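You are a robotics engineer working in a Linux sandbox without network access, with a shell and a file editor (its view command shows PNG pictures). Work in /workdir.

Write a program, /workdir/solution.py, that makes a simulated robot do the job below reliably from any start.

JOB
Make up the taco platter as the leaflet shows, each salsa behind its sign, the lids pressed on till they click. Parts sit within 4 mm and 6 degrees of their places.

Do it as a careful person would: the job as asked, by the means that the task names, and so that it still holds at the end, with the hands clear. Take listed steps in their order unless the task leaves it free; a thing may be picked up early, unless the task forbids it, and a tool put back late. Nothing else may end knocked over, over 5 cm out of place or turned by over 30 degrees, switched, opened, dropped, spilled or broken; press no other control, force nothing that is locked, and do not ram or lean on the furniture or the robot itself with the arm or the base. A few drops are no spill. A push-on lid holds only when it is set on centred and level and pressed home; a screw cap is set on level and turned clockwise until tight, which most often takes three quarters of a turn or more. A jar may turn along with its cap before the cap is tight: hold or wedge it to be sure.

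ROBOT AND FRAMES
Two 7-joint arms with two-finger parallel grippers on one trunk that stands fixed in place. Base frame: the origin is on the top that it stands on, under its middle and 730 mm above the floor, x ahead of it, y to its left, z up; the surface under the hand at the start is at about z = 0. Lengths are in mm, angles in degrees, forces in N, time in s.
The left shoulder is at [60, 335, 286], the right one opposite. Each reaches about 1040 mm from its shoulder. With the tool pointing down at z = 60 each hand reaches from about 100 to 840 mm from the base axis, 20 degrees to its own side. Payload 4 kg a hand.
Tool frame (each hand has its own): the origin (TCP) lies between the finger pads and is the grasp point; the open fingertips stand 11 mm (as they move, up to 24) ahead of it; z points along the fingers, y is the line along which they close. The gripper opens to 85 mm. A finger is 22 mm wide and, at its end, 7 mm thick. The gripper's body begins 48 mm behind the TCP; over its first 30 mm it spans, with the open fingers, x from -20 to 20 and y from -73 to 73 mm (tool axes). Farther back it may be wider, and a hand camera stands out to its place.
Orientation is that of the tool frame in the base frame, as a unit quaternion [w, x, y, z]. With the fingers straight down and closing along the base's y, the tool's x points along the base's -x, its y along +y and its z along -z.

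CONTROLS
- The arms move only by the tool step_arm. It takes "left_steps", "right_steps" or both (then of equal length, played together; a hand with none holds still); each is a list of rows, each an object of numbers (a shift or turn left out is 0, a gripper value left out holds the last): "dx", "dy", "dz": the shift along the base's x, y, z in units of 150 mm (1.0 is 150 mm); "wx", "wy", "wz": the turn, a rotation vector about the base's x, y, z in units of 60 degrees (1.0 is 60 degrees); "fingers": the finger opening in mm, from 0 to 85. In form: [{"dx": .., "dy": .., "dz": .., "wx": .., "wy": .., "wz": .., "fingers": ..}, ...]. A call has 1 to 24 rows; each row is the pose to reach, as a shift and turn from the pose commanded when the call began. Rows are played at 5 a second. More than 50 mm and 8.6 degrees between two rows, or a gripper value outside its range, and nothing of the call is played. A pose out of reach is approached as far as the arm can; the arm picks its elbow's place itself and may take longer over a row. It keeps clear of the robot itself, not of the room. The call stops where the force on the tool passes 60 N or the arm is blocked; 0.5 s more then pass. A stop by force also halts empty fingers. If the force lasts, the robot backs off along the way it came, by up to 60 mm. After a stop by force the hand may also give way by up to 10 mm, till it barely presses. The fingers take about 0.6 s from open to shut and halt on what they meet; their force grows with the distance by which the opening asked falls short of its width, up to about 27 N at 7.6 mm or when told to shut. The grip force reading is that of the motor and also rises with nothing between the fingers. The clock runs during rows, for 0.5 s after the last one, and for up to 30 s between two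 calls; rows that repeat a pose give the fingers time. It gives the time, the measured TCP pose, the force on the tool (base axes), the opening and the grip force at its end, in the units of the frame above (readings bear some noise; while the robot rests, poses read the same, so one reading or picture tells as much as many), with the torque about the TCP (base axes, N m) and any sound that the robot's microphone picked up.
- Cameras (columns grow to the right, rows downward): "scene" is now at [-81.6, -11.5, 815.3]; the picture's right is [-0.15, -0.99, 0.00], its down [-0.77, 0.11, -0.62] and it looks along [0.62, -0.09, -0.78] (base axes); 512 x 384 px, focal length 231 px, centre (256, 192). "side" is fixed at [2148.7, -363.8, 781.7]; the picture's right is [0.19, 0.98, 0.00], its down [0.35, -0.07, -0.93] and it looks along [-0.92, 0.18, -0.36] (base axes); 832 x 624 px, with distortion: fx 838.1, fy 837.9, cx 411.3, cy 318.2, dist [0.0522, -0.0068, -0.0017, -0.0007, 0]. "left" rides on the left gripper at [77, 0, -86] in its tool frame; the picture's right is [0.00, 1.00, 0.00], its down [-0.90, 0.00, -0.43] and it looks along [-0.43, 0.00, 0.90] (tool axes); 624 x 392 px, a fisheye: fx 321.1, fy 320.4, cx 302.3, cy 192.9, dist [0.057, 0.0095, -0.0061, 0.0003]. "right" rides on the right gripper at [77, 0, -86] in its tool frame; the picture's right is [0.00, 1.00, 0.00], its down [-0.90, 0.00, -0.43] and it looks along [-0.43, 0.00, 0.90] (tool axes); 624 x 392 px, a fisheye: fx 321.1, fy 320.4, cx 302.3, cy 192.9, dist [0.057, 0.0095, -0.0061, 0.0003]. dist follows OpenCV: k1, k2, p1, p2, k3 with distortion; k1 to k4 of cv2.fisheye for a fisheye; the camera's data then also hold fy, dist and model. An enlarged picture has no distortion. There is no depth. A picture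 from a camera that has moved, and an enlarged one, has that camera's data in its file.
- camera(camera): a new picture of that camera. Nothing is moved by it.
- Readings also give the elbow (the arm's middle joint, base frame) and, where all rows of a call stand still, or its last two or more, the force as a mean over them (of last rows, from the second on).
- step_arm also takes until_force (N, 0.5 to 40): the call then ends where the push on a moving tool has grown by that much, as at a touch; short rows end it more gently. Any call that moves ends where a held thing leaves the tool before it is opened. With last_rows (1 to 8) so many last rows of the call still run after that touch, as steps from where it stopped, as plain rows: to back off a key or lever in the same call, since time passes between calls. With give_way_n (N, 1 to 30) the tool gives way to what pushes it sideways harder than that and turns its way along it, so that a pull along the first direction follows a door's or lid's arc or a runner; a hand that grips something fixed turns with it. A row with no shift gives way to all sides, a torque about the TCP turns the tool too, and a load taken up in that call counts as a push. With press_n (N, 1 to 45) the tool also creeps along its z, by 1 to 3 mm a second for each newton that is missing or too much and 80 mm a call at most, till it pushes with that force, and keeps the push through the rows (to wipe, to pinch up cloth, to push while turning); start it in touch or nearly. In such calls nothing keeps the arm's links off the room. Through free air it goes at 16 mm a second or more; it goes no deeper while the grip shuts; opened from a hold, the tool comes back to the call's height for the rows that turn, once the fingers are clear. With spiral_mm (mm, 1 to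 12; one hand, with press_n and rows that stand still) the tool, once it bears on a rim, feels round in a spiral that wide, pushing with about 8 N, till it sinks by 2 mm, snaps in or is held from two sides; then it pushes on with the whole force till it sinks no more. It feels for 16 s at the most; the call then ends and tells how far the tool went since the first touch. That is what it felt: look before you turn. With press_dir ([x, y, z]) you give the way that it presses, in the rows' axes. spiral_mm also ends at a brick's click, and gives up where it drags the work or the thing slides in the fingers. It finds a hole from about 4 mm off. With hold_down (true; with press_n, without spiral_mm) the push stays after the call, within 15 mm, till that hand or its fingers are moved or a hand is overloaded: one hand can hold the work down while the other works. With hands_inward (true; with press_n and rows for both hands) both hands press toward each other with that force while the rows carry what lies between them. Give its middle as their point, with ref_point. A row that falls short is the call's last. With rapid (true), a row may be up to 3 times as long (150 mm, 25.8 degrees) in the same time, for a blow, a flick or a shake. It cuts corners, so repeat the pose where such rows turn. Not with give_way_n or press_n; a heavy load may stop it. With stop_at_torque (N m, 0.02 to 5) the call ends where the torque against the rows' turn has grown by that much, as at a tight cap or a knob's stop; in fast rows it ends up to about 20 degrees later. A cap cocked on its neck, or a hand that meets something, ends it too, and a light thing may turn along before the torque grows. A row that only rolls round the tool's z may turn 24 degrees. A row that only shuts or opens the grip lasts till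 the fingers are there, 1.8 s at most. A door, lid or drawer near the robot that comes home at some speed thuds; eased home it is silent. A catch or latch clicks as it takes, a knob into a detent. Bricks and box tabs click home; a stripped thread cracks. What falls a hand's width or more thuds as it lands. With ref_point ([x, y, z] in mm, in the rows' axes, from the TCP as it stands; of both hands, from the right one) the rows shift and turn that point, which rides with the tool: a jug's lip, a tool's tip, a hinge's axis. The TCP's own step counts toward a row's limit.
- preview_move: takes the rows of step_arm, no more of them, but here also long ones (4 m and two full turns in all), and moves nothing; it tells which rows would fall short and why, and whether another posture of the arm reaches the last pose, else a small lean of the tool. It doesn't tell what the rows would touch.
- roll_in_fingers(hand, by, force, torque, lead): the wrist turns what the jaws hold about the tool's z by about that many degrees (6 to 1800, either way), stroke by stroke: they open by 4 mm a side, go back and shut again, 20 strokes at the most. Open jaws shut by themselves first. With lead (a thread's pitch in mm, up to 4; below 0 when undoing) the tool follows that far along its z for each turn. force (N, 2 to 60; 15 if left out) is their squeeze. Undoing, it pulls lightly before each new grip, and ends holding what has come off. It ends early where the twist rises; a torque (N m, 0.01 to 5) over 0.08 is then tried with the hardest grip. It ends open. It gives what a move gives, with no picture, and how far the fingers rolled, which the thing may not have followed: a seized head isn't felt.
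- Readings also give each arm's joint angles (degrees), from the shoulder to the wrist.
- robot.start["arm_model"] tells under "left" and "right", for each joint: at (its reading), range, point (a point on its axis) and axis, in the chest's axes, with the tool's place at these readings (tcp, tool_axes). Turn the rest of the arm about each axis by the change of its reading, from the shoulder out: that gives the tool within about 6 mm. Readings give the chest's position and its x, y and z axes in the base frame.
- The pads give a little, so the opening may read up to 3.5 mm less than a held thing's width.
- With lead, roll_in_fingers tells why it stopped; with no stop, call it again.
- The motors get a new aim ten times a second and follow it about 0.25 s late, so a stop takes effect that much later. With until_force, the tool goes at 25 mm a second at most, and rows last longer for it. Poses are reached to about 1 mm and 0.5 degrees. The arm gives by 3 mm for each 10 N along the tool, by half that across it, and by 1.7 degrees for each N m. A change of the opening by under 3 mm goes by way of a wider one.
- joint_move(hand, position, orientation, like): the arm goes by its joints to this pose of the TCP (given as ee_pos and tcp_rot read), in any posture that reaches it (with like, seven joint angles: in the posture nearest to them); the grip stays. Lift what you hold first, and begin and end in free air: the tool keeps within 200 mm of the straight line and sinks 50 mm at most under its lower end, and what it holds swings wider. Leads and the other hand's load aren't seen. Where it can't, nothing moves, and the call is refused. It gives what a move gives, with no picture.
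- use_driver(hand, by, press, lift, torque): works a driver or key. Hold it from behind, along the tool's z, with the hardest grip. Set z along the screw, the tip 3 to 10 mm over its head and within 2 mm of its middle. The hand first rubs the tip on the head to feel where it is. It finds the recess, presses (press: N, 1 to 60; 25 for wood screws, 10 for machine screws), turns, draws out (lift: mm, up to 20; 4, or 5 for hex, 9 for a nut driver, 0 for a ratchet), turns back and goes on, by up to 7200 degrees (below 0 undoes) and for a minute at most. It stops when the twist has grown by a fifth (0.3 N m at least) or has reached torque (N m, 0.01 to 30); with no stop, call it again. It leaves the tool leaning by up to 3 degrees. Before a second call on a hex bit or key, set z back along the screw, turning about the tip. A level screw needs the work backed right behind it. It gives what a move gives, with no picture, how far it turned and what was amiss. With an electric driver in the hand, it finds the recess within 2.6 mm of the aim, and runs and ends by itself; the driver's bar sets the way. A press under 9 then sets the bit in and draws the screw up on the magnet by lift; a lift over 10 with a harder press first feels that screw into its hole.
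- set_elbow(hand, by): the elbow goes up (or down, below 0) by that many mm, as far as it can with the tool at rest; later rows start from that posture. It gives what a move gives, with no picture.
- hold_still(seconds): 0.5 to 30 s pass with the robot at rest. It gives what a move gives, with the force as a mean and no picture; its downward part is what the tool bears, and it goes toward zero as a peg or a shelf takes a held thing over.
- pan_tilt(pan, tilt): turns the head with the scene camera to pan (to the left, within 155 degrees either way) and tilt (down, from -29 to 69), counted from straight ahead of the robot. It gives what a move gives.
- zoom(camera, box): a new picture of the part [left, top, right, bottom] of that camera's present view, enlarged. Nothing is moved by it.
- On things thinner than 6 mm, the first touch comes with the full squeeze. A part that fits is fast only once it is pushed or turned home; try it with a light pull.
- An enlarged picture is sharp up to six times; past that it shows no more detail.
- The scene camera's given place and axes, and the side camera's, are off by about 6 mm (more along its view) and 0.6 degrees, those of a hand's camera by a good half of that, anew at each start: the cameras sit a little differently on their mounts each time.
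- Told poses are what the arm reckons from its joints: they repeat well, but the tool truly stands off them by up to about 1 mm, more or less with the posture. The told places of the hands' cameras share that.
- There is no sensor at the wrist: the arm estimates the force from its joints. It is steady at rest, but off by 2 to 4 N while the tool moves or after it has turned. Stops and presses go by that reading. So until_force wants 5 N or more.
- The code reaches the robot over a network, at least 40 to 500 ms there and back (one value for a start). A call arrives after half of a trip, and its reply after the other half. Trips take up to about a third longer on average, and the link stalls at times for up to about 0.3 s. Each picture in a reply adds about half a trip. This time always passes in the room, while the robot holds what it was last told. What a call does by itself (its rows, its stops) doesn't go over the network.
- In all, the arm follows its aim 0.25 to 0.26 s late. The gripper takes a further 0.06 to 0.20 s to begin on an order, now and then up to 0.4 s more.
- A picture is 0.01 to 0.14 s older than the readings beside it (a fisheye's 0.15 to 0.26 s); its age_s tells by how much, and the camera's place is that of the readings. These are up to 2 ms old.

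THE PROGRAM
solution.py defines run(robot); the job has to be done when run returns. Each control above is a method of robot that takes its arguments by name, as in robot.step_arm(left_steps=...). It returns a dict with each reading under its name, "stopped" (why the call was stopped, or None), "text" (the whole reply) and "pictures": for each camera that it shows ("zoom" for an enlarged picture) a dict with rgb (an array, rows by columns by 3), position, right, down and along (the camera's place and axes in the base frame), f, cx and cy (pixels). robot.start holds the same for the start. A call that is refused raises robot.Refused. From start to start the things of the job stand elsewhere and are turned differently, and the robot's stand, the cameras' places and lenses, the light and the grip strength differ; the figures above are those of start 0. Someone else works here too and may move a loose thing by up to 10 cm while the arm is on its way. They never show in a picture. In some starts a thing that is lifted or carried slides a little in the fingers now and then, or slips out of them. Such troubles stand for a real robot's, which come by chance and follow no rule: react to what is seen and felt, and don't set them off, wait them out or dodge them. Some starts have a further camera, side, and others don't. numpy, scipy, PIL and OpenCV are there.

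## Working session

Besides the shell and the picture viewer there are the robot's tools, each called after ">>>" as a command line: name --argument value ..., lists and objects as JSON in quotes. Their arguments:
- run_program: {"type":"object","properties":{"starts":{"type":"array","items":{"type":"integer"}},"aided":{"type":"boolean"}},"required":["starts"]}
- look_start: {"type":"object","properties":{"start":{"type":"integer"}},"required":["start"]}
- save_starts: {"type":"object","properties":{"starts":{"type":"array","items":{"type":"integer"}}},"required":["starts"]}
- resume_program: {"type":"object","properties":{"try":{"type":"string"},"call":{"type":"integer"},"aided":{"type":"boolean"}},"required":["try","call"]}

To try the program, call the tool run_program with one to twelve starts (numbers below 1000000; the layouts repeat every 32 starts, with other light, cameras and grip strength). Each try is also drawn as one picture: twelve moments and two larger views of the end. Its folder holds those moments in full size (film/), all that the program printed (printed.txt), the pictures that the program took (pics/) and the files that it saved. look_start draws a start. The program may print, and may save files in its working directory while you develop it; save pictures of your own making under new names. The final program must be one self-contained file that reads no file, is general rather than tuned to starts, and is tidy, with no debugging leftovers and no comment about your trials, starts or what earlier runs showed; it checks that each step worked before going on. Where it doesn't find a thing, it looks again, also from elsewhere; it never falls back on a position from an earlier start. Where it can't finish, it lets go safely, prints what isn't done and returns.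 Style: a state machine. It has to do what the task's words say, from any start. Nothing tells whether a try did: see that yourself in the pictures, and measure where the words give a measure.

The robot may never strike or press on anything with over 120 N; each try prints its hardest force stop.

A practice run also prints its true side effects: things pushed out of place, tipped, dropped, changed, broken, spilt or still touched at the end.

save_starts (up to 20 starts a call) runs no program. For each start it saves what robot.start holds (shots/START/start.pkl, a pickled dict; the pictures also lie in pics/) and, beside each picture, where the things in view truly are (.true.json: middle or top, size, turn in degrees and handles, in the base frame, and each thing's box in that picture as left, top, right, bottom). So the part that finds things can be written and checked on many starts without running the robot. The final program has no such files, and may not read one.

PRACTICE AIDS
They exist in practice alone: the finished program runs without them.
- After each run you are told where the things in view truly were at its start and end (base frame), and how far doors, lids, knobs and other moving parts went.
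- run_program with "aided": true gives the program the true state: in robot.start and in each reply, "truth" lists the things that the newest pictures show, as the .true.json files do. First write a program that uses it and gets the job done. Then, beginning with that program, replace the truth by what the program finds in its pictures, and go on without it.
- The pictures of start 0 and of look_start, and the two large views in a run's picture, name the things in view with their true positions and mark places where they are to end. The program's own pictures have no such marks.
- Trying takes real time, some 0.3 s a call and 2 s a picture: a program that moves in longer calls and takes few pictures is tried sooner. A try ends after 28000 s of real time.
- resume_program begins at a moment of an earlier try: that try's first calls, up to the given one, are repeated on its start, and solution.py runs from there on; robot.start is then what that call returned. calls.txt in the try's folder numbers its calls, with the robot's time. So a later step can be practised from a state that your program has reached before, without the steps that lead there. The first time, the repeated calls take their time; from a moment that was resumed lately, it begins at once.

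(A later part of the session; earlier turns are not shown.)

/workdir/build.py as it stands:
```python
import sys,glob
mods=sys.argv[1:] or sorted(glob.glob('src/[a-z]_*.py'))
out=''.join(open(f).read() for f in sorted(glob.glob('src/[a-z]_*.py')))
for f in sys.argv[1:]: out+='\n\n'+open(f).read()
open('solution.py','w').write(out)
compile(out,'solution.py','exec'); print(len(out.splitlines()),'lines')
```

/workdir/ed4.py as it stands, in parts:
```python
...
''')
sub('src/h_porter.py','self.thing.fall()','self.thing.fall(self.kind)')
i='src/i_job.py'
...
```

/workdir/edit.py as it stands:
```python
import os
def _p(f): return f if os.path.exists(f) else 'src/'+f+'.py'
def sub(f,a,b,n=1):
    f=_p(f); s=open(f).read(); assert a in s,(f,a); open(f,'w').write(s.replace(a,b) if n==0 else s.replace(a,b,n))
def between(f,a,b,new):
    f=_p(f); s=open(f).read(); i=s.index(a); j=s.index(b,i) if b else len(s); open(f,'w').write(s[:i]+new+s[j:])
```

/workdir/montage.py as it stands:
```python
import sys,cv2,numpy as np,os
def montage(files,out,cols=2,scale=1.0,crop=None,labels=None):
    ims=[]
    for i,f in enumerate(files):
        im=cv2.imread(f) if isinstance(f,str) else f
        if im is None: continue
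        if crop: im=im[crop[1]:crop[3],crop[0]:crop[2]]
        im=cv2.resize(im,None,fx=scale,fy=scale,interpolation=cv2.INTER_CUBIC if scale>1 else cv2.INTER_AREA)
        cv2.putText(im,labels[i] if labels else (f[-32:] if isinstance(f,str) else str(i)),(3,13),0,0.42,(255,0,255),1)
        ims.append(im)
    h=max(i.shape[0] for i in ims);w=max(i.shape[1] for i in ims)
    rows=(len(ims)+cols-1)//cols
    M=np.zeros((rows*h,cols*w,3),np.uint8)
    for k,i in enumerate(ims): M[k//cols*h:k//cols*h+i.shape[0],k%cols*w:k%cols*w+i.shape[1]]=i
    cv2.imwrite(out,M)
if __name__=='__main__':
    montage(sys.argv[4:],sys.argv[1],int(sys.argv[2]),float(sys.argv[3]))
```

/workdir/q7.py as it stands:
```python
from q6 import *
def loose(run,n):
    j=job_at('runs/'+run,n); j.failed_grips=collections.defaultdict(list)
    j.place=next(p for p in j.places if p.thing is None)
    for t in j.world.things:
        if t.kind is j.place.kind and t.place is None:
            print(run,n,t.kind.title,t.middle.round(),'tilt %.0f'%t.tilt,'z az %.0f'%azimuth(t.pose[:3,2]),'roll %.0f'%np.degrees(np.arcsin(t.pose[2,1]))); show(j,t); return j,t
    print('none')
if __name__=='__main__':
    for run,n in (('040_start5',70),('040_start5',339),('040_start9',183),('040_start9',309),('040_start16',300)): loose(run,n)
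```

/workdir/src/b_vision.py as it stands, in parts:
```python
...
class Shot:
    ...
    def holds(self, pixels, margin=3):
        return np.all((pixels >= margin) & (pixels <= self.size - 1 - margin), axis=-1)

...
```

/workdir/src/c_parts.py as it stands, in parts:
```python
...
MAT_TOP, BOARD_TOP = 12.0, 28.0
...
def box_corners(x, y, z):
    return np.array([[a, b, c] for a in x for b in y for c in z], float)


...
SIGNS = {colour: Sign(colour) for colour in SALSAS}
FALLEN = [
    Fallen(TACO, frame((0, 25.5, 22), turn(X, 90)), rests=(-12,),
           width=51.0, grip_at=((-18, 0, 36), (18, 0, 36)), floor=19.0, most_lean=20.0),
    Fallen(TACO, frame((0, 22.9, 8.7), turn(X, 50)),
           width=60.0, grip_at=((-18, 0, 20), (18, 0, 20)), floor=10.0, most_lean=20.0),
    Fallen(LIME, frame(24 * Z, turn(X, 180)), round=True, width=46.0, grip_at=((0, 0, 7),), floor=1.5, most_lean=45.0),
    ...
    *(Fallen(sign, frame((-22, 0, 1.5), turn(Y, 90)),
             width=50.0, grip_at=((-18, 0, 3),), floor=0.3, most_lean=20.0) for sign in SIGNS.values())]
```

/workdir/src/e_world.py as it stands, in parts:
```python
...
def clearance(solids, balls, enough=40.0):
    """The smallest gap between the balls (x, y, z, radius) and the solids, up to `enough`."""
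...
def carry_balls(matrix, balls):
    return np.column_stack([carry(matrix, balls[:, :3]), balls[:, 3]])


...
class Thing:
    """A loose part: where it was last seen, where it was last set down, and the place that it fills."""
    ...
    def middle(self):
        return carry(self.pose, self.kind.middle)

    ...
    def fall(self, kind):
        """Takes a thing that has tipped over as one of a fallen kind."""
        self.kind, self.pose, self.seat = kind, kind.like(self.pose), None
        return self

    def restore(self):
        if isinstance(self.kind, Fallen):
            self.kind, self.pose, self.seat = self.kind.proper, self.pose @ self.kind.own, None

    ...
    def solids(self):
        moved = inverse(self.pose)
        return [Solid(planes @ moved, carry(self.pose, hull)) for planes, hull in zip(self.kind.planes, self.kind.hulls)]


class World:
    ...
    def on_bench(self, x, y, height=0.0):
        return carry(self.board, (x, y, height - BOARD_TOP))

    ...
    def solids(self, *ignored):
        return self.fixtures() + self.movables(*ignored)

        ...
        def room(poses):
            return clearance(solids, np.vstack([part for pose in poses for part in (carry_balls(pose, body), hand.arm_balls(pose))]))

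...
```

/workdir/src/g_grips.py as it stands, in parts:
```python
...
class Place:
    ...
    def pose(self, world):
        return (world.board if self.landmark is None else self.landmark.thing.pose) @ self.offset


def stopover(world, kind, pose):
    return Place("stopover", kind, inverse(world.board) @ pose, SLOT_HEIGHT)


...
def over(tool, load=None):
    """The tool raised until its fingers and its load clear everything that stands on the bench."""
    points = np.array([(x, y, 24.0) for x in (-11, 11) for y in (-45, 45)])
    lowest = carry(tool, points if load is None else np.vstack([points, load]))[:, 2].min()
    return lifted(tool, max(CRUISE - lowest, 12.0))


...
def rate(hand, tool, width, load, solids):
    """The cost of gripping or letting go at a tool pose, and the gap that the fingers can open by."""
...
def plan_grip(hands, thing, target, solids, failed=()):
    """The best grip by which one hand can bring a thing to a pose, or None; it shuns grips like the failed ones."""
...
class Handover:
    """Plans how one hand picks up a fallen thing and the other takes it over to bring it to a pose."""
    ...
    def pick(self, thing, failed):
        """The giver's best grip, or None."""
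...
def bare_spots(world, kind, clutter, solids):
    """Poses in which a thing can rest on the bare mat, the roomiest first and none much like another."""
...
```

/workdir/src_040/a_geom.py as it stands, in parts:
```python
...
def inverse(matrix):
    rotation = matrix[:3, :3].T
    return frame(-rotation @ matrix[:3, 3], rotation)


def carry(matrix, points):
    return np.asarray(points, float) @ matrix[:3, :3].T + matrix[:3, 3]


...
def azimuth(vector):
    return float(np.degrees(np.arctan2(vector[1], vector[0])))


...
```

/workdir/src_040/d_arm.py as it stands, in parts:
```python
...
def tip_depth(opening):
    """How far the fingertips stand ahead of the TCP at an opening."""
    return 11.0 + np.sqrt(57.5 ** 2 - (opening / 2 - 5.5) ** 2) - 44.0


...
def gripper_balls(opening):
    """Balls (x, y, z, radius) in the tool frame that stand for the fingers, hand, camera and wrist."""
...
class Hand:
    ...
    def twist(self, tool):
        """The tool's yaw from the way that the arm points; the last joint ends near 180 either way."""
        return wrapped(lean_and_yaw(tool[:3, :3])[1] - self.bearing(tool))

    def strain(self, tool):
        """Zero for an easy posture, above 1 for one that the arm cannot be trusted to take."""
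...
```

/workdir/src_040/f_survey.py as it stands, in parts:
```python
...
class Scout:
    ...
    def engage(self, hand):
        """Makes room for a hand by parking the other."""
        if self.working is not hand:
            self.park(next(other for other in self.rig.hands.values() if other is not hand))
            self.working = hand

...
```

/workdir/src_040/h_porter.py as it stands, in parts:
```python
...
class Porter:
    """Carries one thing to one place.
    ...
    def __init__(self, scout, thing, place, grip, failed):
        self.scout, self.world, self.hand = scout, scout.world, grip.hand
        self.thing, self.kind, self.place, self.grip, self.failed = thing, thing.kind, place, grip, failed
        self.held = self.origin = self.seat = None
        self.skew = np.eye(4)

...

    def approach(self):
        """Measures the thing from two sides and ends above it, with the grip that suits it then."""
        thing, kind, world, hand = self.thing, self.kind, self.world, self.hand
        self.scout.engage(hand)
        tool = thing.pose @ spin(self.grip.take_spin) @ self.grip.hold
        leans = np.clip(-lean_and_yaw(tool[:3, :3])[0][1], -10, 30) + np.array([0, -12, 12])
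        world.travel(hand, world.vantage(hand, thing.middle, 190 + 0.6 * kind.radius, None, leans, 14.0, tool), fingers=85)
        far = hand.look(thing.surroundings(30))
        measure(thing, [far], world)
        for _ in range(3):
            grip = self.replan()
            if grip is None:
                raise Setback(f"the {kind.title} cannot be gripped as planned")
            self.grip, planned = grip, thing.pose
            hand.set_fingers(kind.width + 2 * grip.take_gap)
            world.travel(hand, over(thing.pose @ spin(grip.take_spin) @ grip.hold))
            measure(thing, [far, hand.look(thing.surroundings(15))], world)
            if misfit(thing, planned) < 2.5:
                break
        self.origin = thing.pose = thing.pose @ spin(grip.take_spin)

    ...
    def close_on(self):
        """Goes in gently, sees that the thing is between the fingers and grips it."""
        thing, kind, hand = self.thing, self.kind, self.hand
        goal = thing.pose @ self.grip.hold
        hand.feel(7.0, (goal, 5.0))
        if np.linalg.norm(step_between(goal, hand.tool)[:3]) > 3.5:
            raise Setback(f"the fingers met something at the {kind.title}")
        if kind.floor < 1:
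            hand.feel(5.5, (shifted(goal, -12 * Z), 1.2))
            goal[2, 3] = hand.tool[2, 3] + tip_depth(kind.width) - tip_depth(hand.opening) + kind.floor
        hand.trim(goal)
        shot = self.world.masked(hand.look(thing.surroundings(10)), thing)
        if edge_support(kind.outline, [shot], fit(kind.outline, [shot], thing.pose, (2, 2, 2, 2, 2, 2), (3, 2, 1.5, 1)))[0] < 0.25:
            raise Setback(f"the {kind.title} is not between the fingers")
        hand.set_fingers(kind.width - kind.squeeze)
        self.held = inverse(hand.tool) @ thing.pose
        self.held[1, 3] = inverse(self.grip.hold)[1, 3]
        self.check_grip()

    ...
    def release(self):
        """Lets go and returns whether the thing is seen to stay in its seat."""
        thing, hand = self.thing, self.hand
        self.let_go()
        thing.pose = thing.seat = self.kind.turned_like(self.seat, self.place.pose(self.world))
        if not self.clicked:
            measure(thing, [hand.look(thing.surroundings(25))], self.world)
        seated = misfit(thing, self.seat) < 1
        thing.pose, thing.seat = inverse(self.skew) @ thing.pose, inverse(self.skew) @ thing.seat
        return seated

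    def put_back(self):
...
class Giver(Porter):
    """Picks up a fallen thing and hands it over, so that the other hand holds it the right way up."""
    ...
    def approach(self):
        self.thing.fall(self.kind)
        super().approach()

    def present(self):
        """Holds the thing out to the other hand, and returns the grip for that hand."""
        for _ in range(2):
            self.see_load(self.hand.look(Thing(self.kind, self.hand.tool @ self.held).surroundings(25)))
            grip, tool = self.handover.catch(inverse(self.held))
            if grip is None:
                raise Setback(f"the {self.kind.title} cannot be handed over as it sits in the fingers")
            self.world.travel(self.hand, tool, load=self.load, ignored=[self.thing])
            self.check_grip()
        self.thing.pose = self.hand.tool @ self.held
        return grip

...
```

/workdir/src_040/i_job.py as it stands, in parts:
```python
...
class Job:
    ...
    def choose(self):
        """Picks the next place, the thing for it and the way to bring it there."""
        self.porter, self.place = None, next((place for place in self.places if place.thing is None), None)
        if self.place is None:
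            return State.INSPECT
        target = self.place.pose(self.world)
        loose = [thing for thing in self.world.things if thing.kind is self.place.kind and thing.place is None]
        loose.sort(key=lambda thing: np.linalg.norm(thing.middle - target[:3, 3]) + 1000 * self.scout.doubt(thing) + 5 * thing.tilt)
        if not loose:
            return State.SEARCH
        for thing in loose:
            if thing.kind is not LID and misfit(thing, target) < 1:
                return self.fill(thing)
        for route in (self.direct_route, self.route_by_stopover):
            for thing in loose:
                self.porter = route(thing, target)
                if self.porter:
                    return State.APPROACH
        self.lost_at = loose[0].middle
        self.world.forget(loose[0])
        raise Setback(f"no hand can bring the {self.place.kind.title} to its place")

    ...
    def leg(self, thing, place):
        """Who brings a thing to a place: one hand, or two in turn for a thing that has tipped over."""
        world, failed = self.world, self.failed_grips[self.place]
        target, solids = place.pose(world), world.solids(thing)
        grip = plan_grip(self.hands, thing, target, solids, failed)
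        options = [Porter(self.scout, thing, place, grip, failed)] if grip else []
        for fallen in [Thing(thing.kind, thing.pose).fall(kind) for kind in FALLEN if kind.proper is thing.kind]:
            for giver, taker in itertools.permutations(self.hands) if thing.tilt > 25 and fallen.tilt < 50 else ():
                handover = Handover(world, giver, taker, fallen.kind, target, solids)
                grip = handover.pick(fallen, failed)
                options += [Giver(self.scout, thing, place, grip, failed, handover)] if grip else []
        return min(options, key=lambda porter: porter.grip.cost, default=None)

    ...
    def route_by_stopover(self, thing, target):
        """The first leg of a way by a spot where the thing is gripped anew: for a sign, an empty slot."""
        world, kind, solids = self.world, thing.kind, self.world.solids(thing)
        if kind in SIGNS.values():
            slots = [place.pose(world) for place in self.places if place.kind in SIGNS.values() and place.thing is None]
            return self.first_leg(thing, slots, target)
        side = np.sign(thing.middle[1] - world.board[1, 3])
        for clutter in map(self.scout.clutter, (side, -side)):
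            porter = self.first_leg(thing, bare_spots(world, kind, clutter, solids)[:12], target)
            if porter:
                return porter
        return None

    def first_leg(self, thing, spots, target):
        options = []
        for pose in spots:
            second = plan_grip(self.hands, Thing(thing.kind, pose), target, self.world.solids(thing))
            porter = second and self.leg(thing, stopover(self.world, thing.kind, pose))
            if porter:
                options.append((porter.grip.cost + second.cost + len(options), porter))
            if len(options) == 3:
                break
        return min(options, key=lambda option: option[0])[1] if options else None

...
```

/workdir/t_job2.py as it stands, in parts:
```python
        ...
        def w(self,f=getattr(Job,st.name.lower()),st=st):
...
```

```bash
cd /workdir && sed -n 1,400p runs/041_start13/dbg.txt | cut -c1-170 | sed -n 40,120p; cat sh2.py
```

```text
    red sign [666. 201.  11.] 89 | red salsa sign d=[ 0.2  0.8 -3. ] tilt 89.4/90
CHOOSE @ 92 t 191 red sign cpu 0.4
APPROACH @ 92 t 191
  measure 94 red sign [-0.5  1.2  2.2  0.3  0.6 -0.1] merit 0.54 | red salsa sign d=[ 0.8 -0.4 -0.7] tilt 0.0/90
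  measure 97 red sign [ 0.1 -0.2 -0.1  0.   0.   0. ] merit 0.53 | red salsa sign d=[ 0.6 -0.2 -0.9] tilt 0.1/90
TAKE @ 97 t 204
  grip left lean 5.0 cost 17.8 0.0 0.0 9.0 7.0 red sign
  width 50.0 31.4
HAND_OVER @ 106 t 220
  load 107 [ 0.3 -0.1 -1.7 -0.1  0.5 -0.1] sup 0.95 | red salsa sign d=[ 0.5  0.4 -1.7] tilt 0.6/93
  call 108 stopped in row 14 (left hand): the held thing left the tool; the commanded pose is now the measured one None
  SETBACK the left arm was stopped (stopped in row 14 (left hand): the held thing left the tool; the commanded pose is now the measured one)
RECOVER @ 108 t 223
SEARCH @ 110 t 226
  board [665.4 -24.9  28. ] ['red', 'green', 'orange', 'white'] [array([-0.1, -0.7,  0.7]), array([-3.8, -1.1, -5.6])] [-0.11 -0.06  0.  ]
    red sign [543.  54.  24.] 103 | red salsa sign d=[ 0.6 -0.9 -1.1] tilt 103.0/104
CHOOSE @ 114 t 231 red sign cpu 0.7
APPROACH @ 114 t 231
  measure 117 red sign [-0.2 -0.4 -0.3 -0.4  1.  -0.1] merit 0.53 | red salsa sign d=[ 0.7 -0.5 -1.5] tilt 19.8/104
  measure 121 red sign [ 0.   0.2  0.2  0.3  0.  -0. ] merit 0.53 | red salsa sign d=[ 0.7 -0.7 -1.2] tilt 20.0/104
TAKE @ 121 t 248
  grip left lean 10.0 cost 9.2 0.0 0.0 9.0 7.0 red sign
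  width 50.0 30.7
HAND_OVER @ 129 t 263
  load 130 [-0.5  0.1  0.2  0.   0.   0.1] sup 0.79 | red salsa sign d=[ 1.   0.2 -1. ] tilt 20.0/103
  load 133 [ 0.1  0.1  0.1  0.  -0.   0.1] sup 0.89 | red salsa sign d=[ 0.3 -0.9 -0.6] tilt 31.9/57
  catch right lean 16.0 cost 6.2 0.0 0.0 red sign
  width 50.0 [-0.7  0.6 -0.7]
PUT @ 141 t 288
  load 143 [-0.7 -0.1 -0.8  0.4 -0.5  0.1] sup 0.53 | red salsa sign d=[ 0.3 -0.8 -0.8] tilt 0.9/1
  place [-0.1 -0.1  0.1 -0.  -0.  -0.1] [  0.84 123.  ]
  load 146 [-0.1 -0.1 -4.  -0.1  0.5  0. ] sup 0.85 | red salsa sign d=[ 0.  -0.3 -0.2] tilt 0.4/1
  place [ 0.1 -0.3  0.3 -0.  -0.  -0. ] [ 0.84 88.  ]
  load 151 [-0.1 -0.  -0.1 -0.   0.1  0. ] sup 0.85 | red salsa sign d=[-0.1 -0.2 -0.3] tilt 0.3/1
  place [ 0.2 -0.1  0.3 -0.  -0.   0. ] [ 0.8 88. ]
  seated [-0.1 -0.2 -0.3] [-0.6 -1.1  1.5] [-0.1 -0.2 -0.3]  True
RELEASE @ 153 t 305
  measure 156 red sign [-0.   0.3 -0.  -0.   1.1 -0. ] merit 0.44 | red salsa sign d=[-0.3  0.1  0.2] tilt 1.1/0
CHOOSE @ 156 t 308 green sign cpu 0.2
APPROACH @ 156 t 308
  measure 159 green sign [ 0.2  0.4 -0.   0.  -0.  -0.1] merit 0.52 | green salsa sign d=[ 0.9  0.2 -0. ] tilt 0.0/0
  measure 162 green sign [-0.1  0.2 -0.3 -0.   0.  -0. ] merit 0.39 | green salsa sign d=[ 0.8  0.4 -0.3] tilt 0.0/0
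TAKE @ 162 t 317
  grip left lean -32.0 cost 7.9 0.0 180.0 9.0 9.0 green sign
  width 50.0 31.5
PUT @ 167 t 326
  DROP green sign [622. 182. 141.]
  SETBACK TEST DROP
RECOVER @ 169 t 330
SEARCH @ 171 t 333
  board [665.4 -24.9  28. ] ['red', 'green', 'orange', 'white'] [array([-0.1, -0.7,  0.7]), array([-3.8, -1.1, -5.6])] [-0.11 -0.06  0.  ]
    green sign [628. 226.  12.] 90 | green salsa sign d=[ 0.5  0.5 -2.3] tilt 89.6/90
CHOOSE @ 175 t 339 green sign cpu 0.6
APPROACH @ 175 t 339
  measure 177 green sign [ 0.1  0.   1.6  0.1  0.4 -0. ] merit 0.44 | green salsa sign d=[ 0.6  0.5 -0.8] tilt 0.0/90
  measure 180 green sign [ 0.3  0.2 -0.2 -0.  -0.   0. ] merit 0.42 | green salsa sign d=[ 0.9  0.7 -1. ] tilt 0.1/90
TAKE @ 180 t 350
  grip left lean -0.0 cost 10.1 0.0 0.0 9.0 7.0 green sign
  width 50.0 33.3
HAND_OVER @ 187 t 363
  load 188 [-0.9  0.1 -0.8 -0.  -2.1 -0.1] sup 0.96 | green salsa sign d=[-0.5 -0.1 -0.7] tilt 2.2/90
  load 191 [ 0.2  0.  -0.1  0.   0.   0.1] sup 0.87 | green salsa sign d=[ 0.2 -1.1 -0.6] tilt 56.6/36
  catch right lean 21.0 cost 6.7 180.0 0.0 green sign
  width 50.0 [0.1 0.8 0.2]
PUT @ 201 t 393
  load 204 [ 1.2 -0.1 -4.6  0.3 -1.3 -0.1] sup 0.77 | green salsa sign d=[ 0.3 -0.8 -0.4] tilt 1.3/2
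  place [-0.1 -0.5  0.2 -0.  -0.   0. ] [  0.89 124.  ]
  load 206 [ 0.  -0.  -0.1  0.  -0.   0.1] sup 0.79 | green salsa sign d=[ 0.4 -0.6 -0.3] tilt 0.3/1
  place [-0.1 -0.3  0.2 -0.  -0.   0. ] [ 0.71 95.  ]
  seated [ 0.   0.7 -0.3] [-2.3  1.7  1.2] [ 0.   0.7 -0.3]  True
RELEASE @ 208 t 407
  measure 211 green sign [-0.   0.9 -0.  -0.  -7.1 -0. ] merit 0.39 | green salsa sign d=[-0.6 -0.6 -0. ] tilt 7.2/9
CHOOSE @ 211 t 410 green sign cpu 0.1
APPROACH @ 211 t 410
  measure 213 green sign [ 0.  -0.5  0.   0.   0.2  0. ] merit 0.52 | green salsa sign d=[-0.4 -0.8 -0.2] tilt 7.0/9
  measure 217 green sign [-0.1  0.   0.   0.  -0.8 -0. ] merit 0.50 | green salsa sign d=[-0.7 -0.8 -0.2] tilt 7.7/9
TAKE @ 217 t 416
  grip right lean 32.0 cost 5.3 0.0 0.0 9.0 9.0 green sign
  width 50.0 32.8
PUT @ 225 t 428
  DROP green sign [759. -61. 140.]
from lk import *
from montage import montage
import os
ims=[];labels=[]
for a in sys.argv[3:]:
    R,i=a.split(':'); R='runs/'+R; i=min(index(R),key=lambda k:abs(k-int(i)-0.1))
    f=f'{R}/m{i:04d}.jpg'
    ims.append(cv2.imread(f) if os.path.exists(f) else np.clip(shot_of(R,i).rgb,0,255).astype(np.uint8)[:,:,::-1].copy()); labels.append(a.split('start')[1].split(':')[0]+':%d'%i)
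montage(ims,'view/a.png',int(sys.argv[1]),float(sys.argv[2]),labels=labels)
```

```bash
cd /workdir && cat > q9.py <<'EOF'
from q7 import *
for run,n in (('041_start13',233),):
    j,t=loose(run,n); w=j.world
    for o in w.things:
        if o is not t and np.linalg.norm(o.middle-t.middle)<130: print('   near',o.kind.title,o.middle.round())
    k=[k for k in FALLEN if k.proper is t.kind][0]; f=Thing(t.kind,t.pose).fall(k); so=w.solids(t)
    for hand in j.hands:
        for base,hold in holds(k,k.grip_at):
            tool=f.pose@hold
            if hand.strain(tool)<1.3: print(hand.side,round(base,1),tool[:3,3].round(),'strain %.2f %.2f'%(hand.strain(tool),hand.strain(over(tool))),'twist %.0f'%hand.twist(tool),'room %.1f'%clearance(so,carry_balls(tool,gripper_balls(57.))),rate(hand,tool,50,None,so))
EOF
python q9.py; awk '/SEARCH @ 17[0-9]/,/HAND_OVER @ 2[4-9]/' runs/041_start7/dbg.txt | cut -c1-170; python sh2.py 4 0.6 041_start13:231 041_start7:180 041_start7:184 041_start7:186 041_start7:201 041_start7:205 041_start7:225 041_start7:243
```

```text
ck 233
041_start13 233 green sign [745. -85.  36.] tilt 107 z az -175 roll -2
 no leg cpu 0.6
   near red sign [ 765. -136.   50.]
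left 0.4 [755. -83.  60.] strain 0.96 1.00 twist 41 room -4.7 (inf, 0.0)
left 0.6 [755. -83.  60.] strain 0.96 1.00 twist -139 room -4.7 (inf, 0.0)
left 1.5 [753. -83.  60.] strain 0.67 0.82 twist 42 room -4.3 (inf, 0.0)
left 1.9 [753. -83.  60.] strain 0.67 0.82 twist -138 room -4.3 (inf, 0.0)
left 3.4 [752. -83.  61.] strain 0.24 0.36 twist 44 room -3.8 (inf, 0.0)
left 4.0 [752. -83.  61.] strain 0.26 0.36 twist -136 room -3.8 (inf, 0.0)
left 6.0 [752. -83.  61.] strain 0.00 0.00 twist 45 room -3.7 (inf, 0.0)
left 6.8 [752. -83.  61.] strain 0.23 0.23 twist -135 room -3.7 (inf, 0.0)
right 0.0 [757. -83.  60.] strain 0.87 0.87 twist 162 room -6.0 (inf, 0.0)
right 0.0 [757. -83.  60.] strain 0.00 0.00 twist -18 room -6.0 (inf, 0.0)
right 0.4 [758. -83.  61.] strain 0.88 0.88 twist 163 room -5.2 (inf, 0.0)
right 0.4 [755. -83.  60.] strain 0.00 0.00 twist -18 room -4.7 (inf, 0.0)
right 0.6 [755. -83.  60.] strain 0.85 0.85 twist 162 room -4.7 (inf, 0.0)
right 0.6 [758. -83.  61.] strain 0.36 0.60 twist -17 room -5.2 (inf, 0.0)
right 1.5 [760. -83.  63.] strain 0.93 0.98 twist 164 room -4.5 (inf, 0.0)
right 1.5 [753. -83.  60.] strain 0.00 0.00 twist -19 room -4.3 (inf, 0.0)
right 1.9 [753. -83.  60.] strain 0.84 0.83 twist 161 room -4.3 (inf, 0.0)
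right 1.9 [760. -83.  63.] strain 0.93 0.98 twist -16 room -4.5 (inf, 0.0)
right 3.4 [752. -83.  61.] strain 0.00 0.00 twist -20 room -3.8 (inf, 0.0)
right 4.0 [752. -83.  61.] strain 0.82 0.82 twist 160 room -3.8 (inf, 0.0)
right 6.0 [752. -83.  61.] strain 0.00 0.00 twist -20 room -3.7 (inf, 0.0)
right 6.8 [752. -83.  61.] strain 0.81 0.80 twist 160 room -3.7 (inf, 0.0)
SEARCH @ 170 t 367
  board [615.8 -74.3  28. ] ['red', 'green', 'orange', 'white'] [array([-2.1, -1.2, -3.5]), array([-0.9, -0.8, -5.7])] [1.23 1.09 0.  ]
    white sign [643. 153.  11.] 90 | white salsa sign d=[-0.1  2.4 -3.2] tilt 90.0/90
CHOOSE @ 174 t 373 white sign cpu 0.7
APPROACH @ 174 t 373
  measure 176 white sign [-1.1 -1.1  2.4 -0.4  0.  -0.1] merit 0.54 | white salsa sign d=[ 1.   1.3 -0.8] tilt 0.0/90
  measure 179 white sign [-0.4 -0.4 -0.2 -0.   0.1 -0. ] merit 0.53 | white salsa sign d=[ 1.4  0.9 -1.1] tilt 0.1/90
TAKE @ 179 t 388
  grip left lean -15.0 cost 13.6 0.0 0.0 9.0 7.0 white sign
  call 186 stopped in row 1 (left hand): the held thing left the tool; the commanded pose is now the measured one None
  width 40.0 0.0
  SETBACK the white sign is not in the grip
RECOVER @ 186 t 403
SEARCH @ 188 t 407
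  board [615.8 -74.3  28. ] ['red', 'green', 'orange', 'white'] [array([-2.1, -1.2, -3.5]), array([-0.9, -0.8, -5.7])] [1.23 1.09 0.  ]
    white sign [648. 154.  11.] 91 | white salsa sign d=[ 0.2  0.9 -3. ] tilt 90.5/90
CHOOSE @ 192 t 413 white sign cpu 0.9
APPROACH @ 192 t 413
  measure 195 white sign [-1.2 -0.2  2.2 -0.3 -0.6 -0.2] merit 0.54 | white salsa sign d=[ 0.5 -0.3 -0.8] tilt 0.0/90
  measure 199 white sign [ 0.4 -0.5 -0.2 -0.   0.1  0. ] merit 0.52 | white salsa sign d=[ 1.   0.1 -1. ] tilt 0.1/90
TAKE @ 199 t 437
  grip left lean 5.0 cost 20.6 0.0 0.0 9.0 7.0 white sign
  call 207 stopped in row 1 (left hand): the held thing left the tool; the commanded pose is now the measured one None
  width 40.0 0.1
  SETBACK the white sign is not in the grip
RECOVER @ 207 t 453
SEARCH @ 209 t 457
  board [615.8 -74.3  28. ] ['red', 'green', 'orange', 'white'] [array([-2.1, -1.2, -3.5]), array([-0.9, -0.8, -5.7])] [1.23 1.09 0.  ]
    white sign [652. 155.  11.] 90 | white salsa sign d=[-0.7  1.6 -3.3] tilt 90.3/90
CHOOSE @ 213 t 463 white sign cpu 0.6
APPROACH @ 213 t 463
  measure 215 white sign [-0.9 -1.1  2.4 -0.1 -0.2 -0. ] merit 0.54 | white salsa sign d=[ 0.5  0.8 -0.9] tilt 0.1/90
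  measure 219 white sign [-0.4  0.7 -0.2 -0.  -0.1 -0.1] merit 0.33 | white salsa sign d=[-0.2  0.2 -1. ] tilt 0.0/90
TAKE @ 219 t 482
  grip left lean -5.0 cost 24.5 0.0 0.0 3.5 7.0 white sign
  width 57.3 0.0
  SETBACK the white sign is not between the fingers
RECOVER @ 226 t 495
SEARCH @ 227 t 498
  board [615.8 -74.3  28. ] ['red', 'green', 'orange', 'white'] [array([-2.1, -1.2, -3.5]), array([-0.9, -0.8, -5.7])] [1.23 1.09 0.  ]
    white sign [596. 172.  11.] 90 | white salsa sign d=[-0.4 -0.5 -3.2] tilt 89.7/90
CHOOSE @ 231 t 504 white sign cpu 1.1
APPROACH @ 231 t 504
  measure 233 white sign [ 0.4 -1.6  2.5  0.   0.3 -0.1] merit 0.54 | white salsa sign d=[ 1.1 -0.  -0.7] tilt 0.0/90
  measure 236 white sign [-0.3  0.2 -0.2 -0.   0.1  0. ] merit 0.54 | white salsa sign d=[ 1.  -0.3 -1. ] tilt 0.1/90
TAKE @ 236 t 521
  grip left lean -5.0 cost 11.4 0.0 0.0 9.0 7.0 white sign
  width 49.9 26.4
HAND_OVER @ 243 t 537
```

View /workdir/view/a.png

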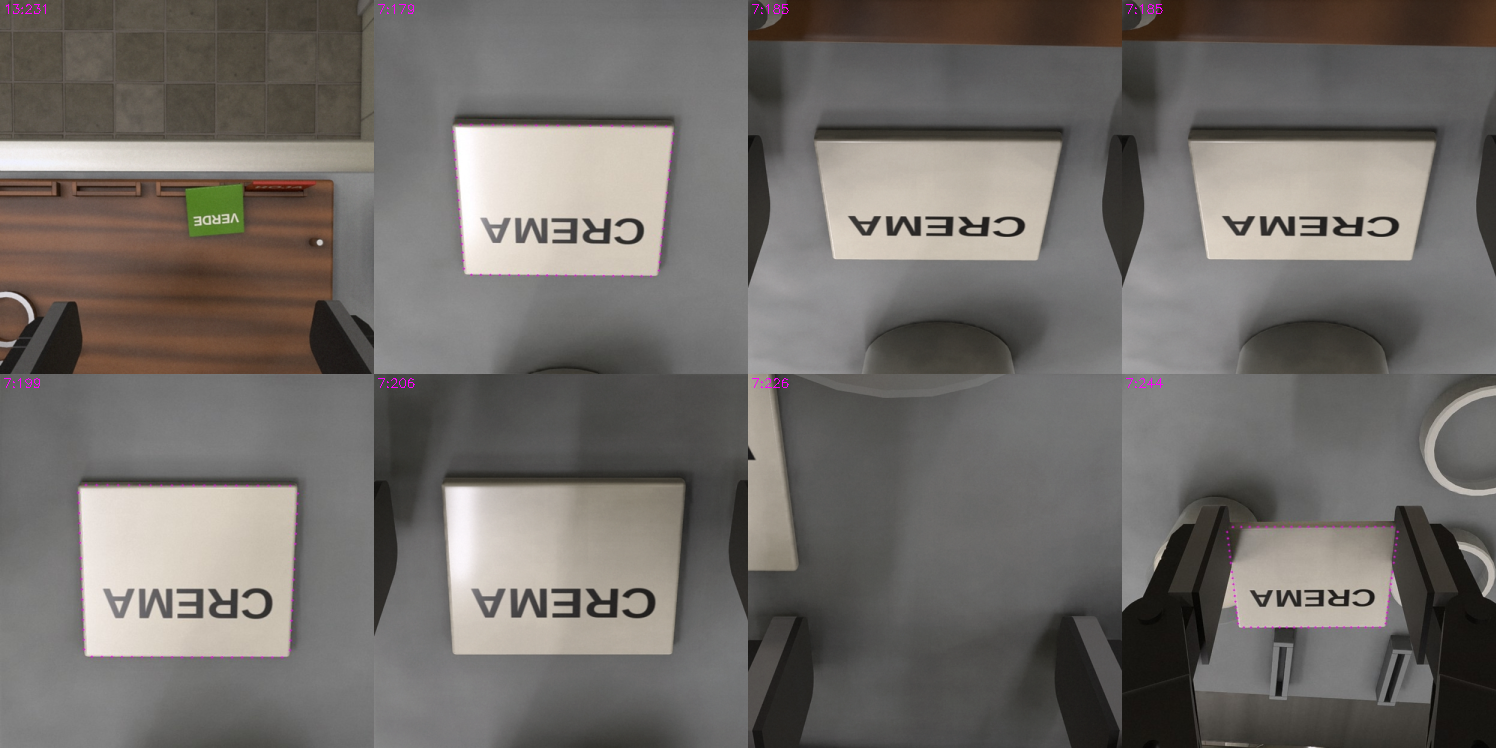

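```bash
cd /workdir && sed -n 1,3p runs/041_start7/log.txt | cut -c1-400; grep -n -E "^ ?(179|18[0-7]|20[0-7]|22[0-6]|23[7-9]|24[0-3])[ :]" runs/041_start7/log.txt | cut -c1-260; grep -E "^ ?(18[0-7])[ :]" runs/041_start7/calls.txt | cut -c1-200
```

```text
1 1.4 step_arm l 3 {} [409.3, 210.6, 334.8] F [-1.3, -1.6, -0.1] w 85.1 0.0 elb [138. 361. 698.] j [-17.  12. -44.  91.   8.  80. 152.] None []
2 2.7 step_arm r 2 {} [419.1, -188.1, 357.4] F [-0.2, 0.4, -0.2] w 85.1 0.1 elb [ 162. -366.  693.] j [-16.  16. -49.  85.  12.  85. 146.] None []
3 4.7 set_elbow r 0 {'by': 150} [419.0, -188.0, 357.5] F [0.4, 0.9, 0.4] w 85.1 0.1 elb [ 145. -339.  698.] j [ -2.  12. -30.  85.   6.  84. 152.] None []
124:180 390.5 step_arm l 2 {} [644.8, 129.9, 121.6] F [-2.2, 0.4, 1.9] w 67.8 0.0 elb [380. 186. 519.] j [25. 56. -1. 52. 14. 79. 60.] None []
125:181 395.3 step_arm l 19 {'until_force': 7.0} [644.8, 129.6, 34.4] F [0.5, -0.8, -0.8] w 67.8 0.1 elb [399. 177. 482.] j [25. 62. -1. 56. 15. 69. 57.] None []
126:182 397.7 step_arm l 11 {'until_force': 5.5} [645.0, 129.4, 30.8] F [0.2, 0.9, 0.8] w 67.8 0.5 elb [400. 176. 480.] j [25. 62. -1. 56. 15. 69. 57.] stopped in row 7 (left hand): the force on the tool changed by as much as was asked; the commanded pose now 
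127:183 399.0 step_arm l 2 {} [644.7, 130.6, 35.2] F [0.2, 1.0, -0.3] w 67.8 0.0 elb [399. 177. 483.] j [25. 62. -1. 56. 15. 69. 58.] None []
128:184 400.3 step_arm l 2 {} [644.6, 130.2, 35.1] F [0.3, 0.7, 0.1] w 67.8 0.1 elb [399. 177. 482.] j [25. 62. -1. 56. 15. 69. 57.] None []
129:186 402.8 step_arm l 1 {} [644.9, 129.9, 36.8] F [0.2, 0.4, 1.2] w 40.0 0.0 elb [399. 177. 483.] j [25. 62. -1. 56. 15. 69. 57.] stopped in row 1 (left hand): the held thing left the tool; the commanded pose is now the measured one []
130:187 404.4 step_arm l 1 {} [644.9, 129.9, 36.6] F [0.2, 0.6, 0.0] w 64.0 0.1 elb [399. 177. 483.] j [25. 62. -1. 56. 15. 70. 57.] None []
139:200 439.4 step_arm l 2 {} [650.0, 136.2, 120.6] F [0.0, 1.8, -0.2] w 67.8 0.0 elb [391. 302. 544.] j [  6.  52. -23.  63.  15.  66.  60.] None []
140:201 444.1 step_arm l 19 {'until_force': 7.0} [649.9, 136.7, 34.0] F [0.4, -0.8, -0.3] w 67.8 0.0 elb [417. 298. 507.] j [  6.  59. -21.  67.  16.  56.  60.] None []
141:202 446.5 step_arm l 12 {'until_force': 5.5} [650.7, 136.4, 31.4] F [-0.9, -0.1, 0.0] w 67.8 0.0 elb [417. 297. 507.] j [  6.  59. -21.  67.  16.  55.  59.] stopped in row 7 (left hand): the force on the tool changed by as much as was asked; the commanded 
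142:203 447.8 step_arm l 2 {} [650.1, 137.7, 35.8] F [0.1, 0.0, -0.9] w 67.8 0.0 elb [417. 300. 507.] j [  6.  59. -21.  67.  16.  56.  60.] None []
143:204 449.2 step_arm l 2 {} [650.1, 137.7, 35.7] F [0.3, 0.0, -0.9] w 67.8 0.1 elb [417. 300. 507.] j [  6.  59. -21.  67.  16.  56.  60.] None []
144:205 450.6 step_arm l 2 {} [650.1, 137.7, 35.7] F [0.1, -0.3, -0.9] w 67.8 0.0 elb [417. 300. 507.] j [  6.  59. -21.  67.  16.  56.  60.] None []
145:207 453.0 step_arm l 1 {} [650.6, 137.1, 38.2] F [0.3, -0.4, -1.0] w 40.0 0.1 elb [416. 300. 509.] j [  6.  58. -21.  67.  16.  56.  60.] stopped in row 1 (left hand): the held thing left the tool; the commanded pose is now the measured one []
154:220 483.7 step_arm l 2 {} [654.2, 136.8, 120.4] F [0.4, -1.1, 0.4] w 57.3 0.1 elb [364. 205. 549.] j [  23.   51.   17.   63.  -20.   67. -100.] None []
155:221 488.6 step_arm l 19 {'until_force': 7.0} [654.7, 137.4, 33.4] F [1.4, 1.2, 0.2] w 57.3 0.0 elb [390. 198. 511.] j [ 23.  57.  16.  67. -22.  57. -98.] None []
156:222 490.5 step_arm l 11 {'until_force': 5.5} [655.2, 137.2, 33.0] F [-1.0, 0.3, 0.1] w 57.3 0.2 elb [389. 197. 511.] j [ 23.  57.  16.  67. -22.  57. -98.] stopped in row 5 (left hand): the force on the tool changed by as much as was asked; the commanded p
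157:223 491.9 step_arm l 2 {} [654.4, 136.7, 34.5] F [-0.9, 0.3, 0.0] w 57.3 0.1 elb [389. 196. 511.] j [ 23.  58.  16.  66. -22.  58. -99.] None []
158:224 493.2 step_arm l 2 {} [654.5, 136.7, 34.8] F [-0.9, 0.3, -0.1] w 57.3 0.0 elb [389. 196. 511.] j [ 23.  57.  16.  66. -22.  58. -99.] None []
159:225 494.6 step_arm l 2 {} [654.5, 136.7, 34.7] F [-0.8, 0.5, 0.1] w 57.3 0.0 elb [390. 196. 511.] j [ 23.  58.  16.  66. -22.  58. -98.] None []
166:237 523.3 step_arm l 2 {} [598.5, 153.4, 120.7] F [-1.0, 1.3, -0.5] w 67.8 0.1 elb [362. 271. 573.] j [ 12.  47. -16.  72.  18.  66.  53.] None []
167:238 528.1 step_arm l 19 {'until_force': 7.0} [598.9, 153.9, 33.9] F [-0.2, -0.3, 0.2] w 67.8 0.1 elb [392. 260. 534.] j [ 13.  54. -15.  76.  20.  55.  51.] None []
168:239 530.8 step_arm l 12 {'until_force': 5.5} [599.2, 153.8, 29.6] F [-1.1, -0.5, 0.7] w 67.8 0.1 elb [394. 260. 532.] j [ 13.  54. -15.  76.  20.  55.  50.] stopped in row 8 (left hand): the force on the tool changed by as much as was asked; the commanded 
169:240 532.2 step_arm l 2 {} [598.8, 152.8, 33.7] F [-0.6, -0.5, -0.5] w 67.8 0.1 elb [393. 262. 535.] j [ 12.  54. -15.  76.  20.  55.  51.] None []
170:242 534.4 step_arm l 1 {} [598.5, 153.0, 33.7] F [-0.6, -0.4, 0.1] w 49.9 26.8 elb [392. 262. 535.] j [ 12.  54. -15.  76.  20.  55.  51.] None []
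171:243 537.3 step_arm l 9 {} [598.4, 153.0, 120.8] F [0.3, -0.9, -0.7] w 49.9 26.4 elb [362. 273. 573.] j [ 12.  47. -17.  72.  18.  65.  53.] None []
180 390.5 s step_arm
181 395.3 s step_arm
182 397.7 s step_arm
183 399.0 s step_arm
184 400.3 s step_arm
185 400.8 s zoom
186 402.8 s step_arm
187 404.4 s step_arm
```

```bash
cd /workdir && cat > e2.py <<'EOF'
from edit import *
sub('h_porter','''            goal[2, 3] = hand.tool[2, 3] + tip_depth(kind.width) - tip_depth(hand.opening) + kind.floor
''','''            goal[2, 3] = hand.tool[2, 3] + tip_depth(kind.width) - tip_depth(hand.opening) - 1.5
''')
sub('h_porter','''        """Goes in gently, sees that the thing is between the fingers and grips it."""
''','''        """Goes in gently, sees that the thing is between the fingers and grips it.

        For a flat thing it feels for the bench first, so that the closing fingertips brush it.
        """
''')
sub('h_porter','= thing, thing.kind, place, grip, failed','= thing, place.kind, place, grip, failed')
sub('h_porter','''        self.scout.engage(hand)
        tool = thing.pose''','''        if thing.kind is not kind:
            thing.fall(kind)
        self.scout.engage(hand)
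        tool = thing.pose''')
between('h_porter','''    def approach(self):
        self.thing.fall(self.kind)''','    def present(self)','')
sub('h_porter','''inverse(self.skew) @ thing.seat
''','''inverse(self.skew) @ thing.seat
        thing.restore()
''')
sub('e_world','''    def restore(self):
''','''    def fallen_forms(self):
        """A copy of it for each fallen kind that suits how it lies."""
        forms = [Thing(self.kind, self.pose).fall(kind) for kind in FALLEN if kind.proper is self.kind]
        return [form for form in forms if self.tilt > 25 and form.tilt < 50]

    def restore(self):
''')
between('i_job','        for fallen in [Thing(thing.kind','        return min(options, key=lambda porter','''        for fallen, (giver, taker) in itertools.product(thing.fallen_forms(), itertools.permutations(self.hands)):
            handover = Handover(world, giver, taker, fallen.kind, target, solids)
            grip = handover.pick(fallen, failed)
            options += [Giver(self.scout, thing, place, grip, failed, handover)] if grip else []
''')
between('i_job','        world, kind, solids = self.world, thing.kind','    def first_leg','''        if thing.kind in SIGNS.values():
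            slots = [place.pose(self.world) for place in self.places if place.kind in SIGNS.values() and place.thing is None]
            return self.first_leg(thing, slots, target)
        return next(filter(None, (self.first_leg(thing, spots, target) for spots in self.spots_for(thing, thing.kind))), None)

    def route_as_it_lies(self, thing, target):
        """The first leg of a way by which a thing that has tipped over is first laid where there is more room."""
        world, failed = self.world, self.failed_grips[self.place]
        for fallen in thing.fallen_forms():
            for pose in itertools.chain.from_iterable(self.spots_for(thing, fallen.kind)):
                grip = plan_grip(self.hands, fallen, pose, world.solids(thing), failed)
                if grip and self.leg(Thing(thing.kind, pose @ fallen.kind.own), self.place):
                    return Porter(self.scout, thing, stopover(world, fallen.kind, pose), grip, failed)
        return None

    def spots_for(self, thing, kind):
        """Yields the bare spots on the thing's side of the board, then those on the other."""
        side = np.sign(thing.middle[1] - self.world.board[1, 3])
        for clutter in map(self.scout.clutter, (side, -side)):
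            yield bare_spots(self.world, kind, clutter, self.world.solids(thing))[:12]

''')
sub('i_job','(self.direct_route, self.route_by_stopover)','(self.direct_route, self.route_by_stopover, self.route_as_it_lies)')
sub('c_parts','grip_at=((-18, 0, 3),), floor=0.3','grip_at=((-18, 0, 3), (0, 0, 3), (20, 0, 3)), floor=0.3')
EOF
python e2.py; python build.py harness.py t_job.py; cat > q9.py <<'EOF'
from q7 import *
for run,n in (('041_start13',233),('040_start5',70),('040_start5',339),('040_start9',183),('040_start9',309),('041_start7',174)):
    j,t=loose(run,n); w=j.world
    def clutter(side):
        c=w.on_bench(-60,side*240,MAT_TOP); P=c+box_corners((-200,200),(-250,250),(18,))
        for o in w.things:
            if o is not t: P=np.vstack([P,carry(o.pose,o.kind.corners)*(1,1,0)+30*Z])
        return np.column_stack([P,np.zeros(len(P))])
    j.scout.clutter=clutter; t0=time.time(); po=j.route_as_it_lies(t,None)
    print('   as it lies',po and (po.grip.hand.side,po.grip.cost,po.grip.hold[:3,3].round(),po.grip.take_gap,po.place.pose(w)[:3,3].round()),'cpu %.1f'%(time.time()-t0))
EOF
python q9.py; grep -n "approach\|release" harness.py t_job.py | cut -c1-200
```

```text
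2531 lines
ck 233
041_start13 233 green sign [745. -85.  36.] tilt 107 z az -175 roll -2
 no leg cpu 1.5
   as it lies None cpu 16.2
ck 64
040_start5 70 red sign [647.  51.  33.] tilt 74 z az -2 roll -0
 leg left cost 10.0 gap 9.0 tool lean 6 H w50 (4 l16 tw-75/77 lean 48) cpu 1.9
   as it lies ('right', np.float64(0.828142859844484), array([ 0.,  0., 21.]), 9.0, array([ 479., -238.,   12.])) cpu 6.9
ck 339
040_start5 339 orange sign [669. 279.  15.] tilt 90 z az -0 roll -2
 no leg cpu 0.8
   as it lies ('left', np.float64(39.16533375364734), array([ 4.,  0., 24.]), 3.5, array([ 479., -218.,   12.])) cpu 7.2
ck 183
040_start9 183 orange sign [742. 191.   4.] tilt 94 z az -82 roll 16
 no leg cpu 0.3
   as it lies None cpu 8.9
ck 309
040_start9 309 white sign [743. 498.   9.] tilt 91 z az 180 roll -1
 no leg cpu 0.4
   as it lies None cpu 9.8
ck 174
041_start7 174 white sign [643. 153.  11.] tilt 90 z az 91 roll -0
 leg left cost 20.6 gap 9.0 tool lean 15 H w50 (5 l21 tw-83/86 lean 63) cpu 1.0
   as it lies None cpu 18.9
```

```bash
cd /workdir && cat > q9.py <<'EOF'
from q7 import *
for run,n in (('041_start13',233),('040_start9',309),('041_start7',174)):
    j,t=loose(run,n); w=j.world
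    def clutter(side):
        c=w.on_bench(-60,side*240,MAT_TOP); P=c+box_corners((-200,200),(-250,250),(18,))
        for o in w.things:
            if o is not t: P=np.vstack([P,carry(o.pose,o.kind.corners)*(1,1,0)+30*Z])
        return np.column_stack([P,np.zeros(len(P))])
    j.scout.clutter=clutter
    for f in t.fallen_forms():
        print('form tilt',f.tilt,f.middle)
        for pose in list(itertools.chain.from_iterable(j.spots_for(t,f.kind)))[:9]:
            g=plan_grip(j.hands,f,pose,w.solids(t)); l=j.leg(Thing(t.kind,pose@f.kind.own),j.place)
            print('  ',pose[:3,3].round(),round(azimuth(pose[:3,0])),g and round(g.cost,1),l and round(l.grip.cost,1))
EOF
python q9.py
```

```text
ck 233
041_start13 233 green sign [745. -85.  36.] tilt 107 z az -175 roll -2
 no leg cpu 1.2
form tilt 16.737462170520267 [745.33 -84.56  35.76]
   [530. -25.  12.] 0 6.4 None
   [530. -25.  12.] 45 None None
   [530. -25.  12.] 90 None None
   [530. -25.  12.] 135 None None
   [ 550. -125.   12.] 45 None None
   [ 550. -125.   12.] 135 None None
   [551.  75.  12.] 45 None None
   [551.  75.  12.] 135 None None
   [651. 155.  12.] 135 None None
ck 309
040_start9 309 white sign [743. 498.   9.] tilt 91 z az 180 roll -1
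 no leg cpu 0.6
form tilt 0.881438568547959 [743.13 498.06   8.78]
   [481. -24.  12.] 0 None None
   [481. -24.  12.] 45 None None
   [481. -24.  12.] 90 None None
   [481. -24.  12.] 135 None None
   [ 501. -124.   12.] 45 None None
   [ 501. -124.   12.] 135 None None
   [501.  76.  12.] 45 None None
   [501.  76.  12.] 135 None None
   [ 421. -264.   12.] 0 None 6.8
ck 174
041_start7 174 white sign [643. 153.  11.] tilt 90 z az 91 roll -0
 leg left cost 20.6 gap 9.0 tool lean 15 H w50 (5 l21 tw-83/86 lean 63) cpu 1.0
form tilt 0.39366579200199253 [642.92 153.43  10.8 ]
   [481. -74.  12.] 0 11.5 None
   [481. -74.  12.] 45 None None
   [481. -74.  12.] 90 None None
   [481. -74.  12.] 135 None None
   [ 501. -174.   12.] 45 None None
   [ 501. -174.   12.] 135 None None
   [501.  26.  12.] 45 None None
   [501.  26.  12.] 135 None None
   [601. 106.  12.] 45 None None
```

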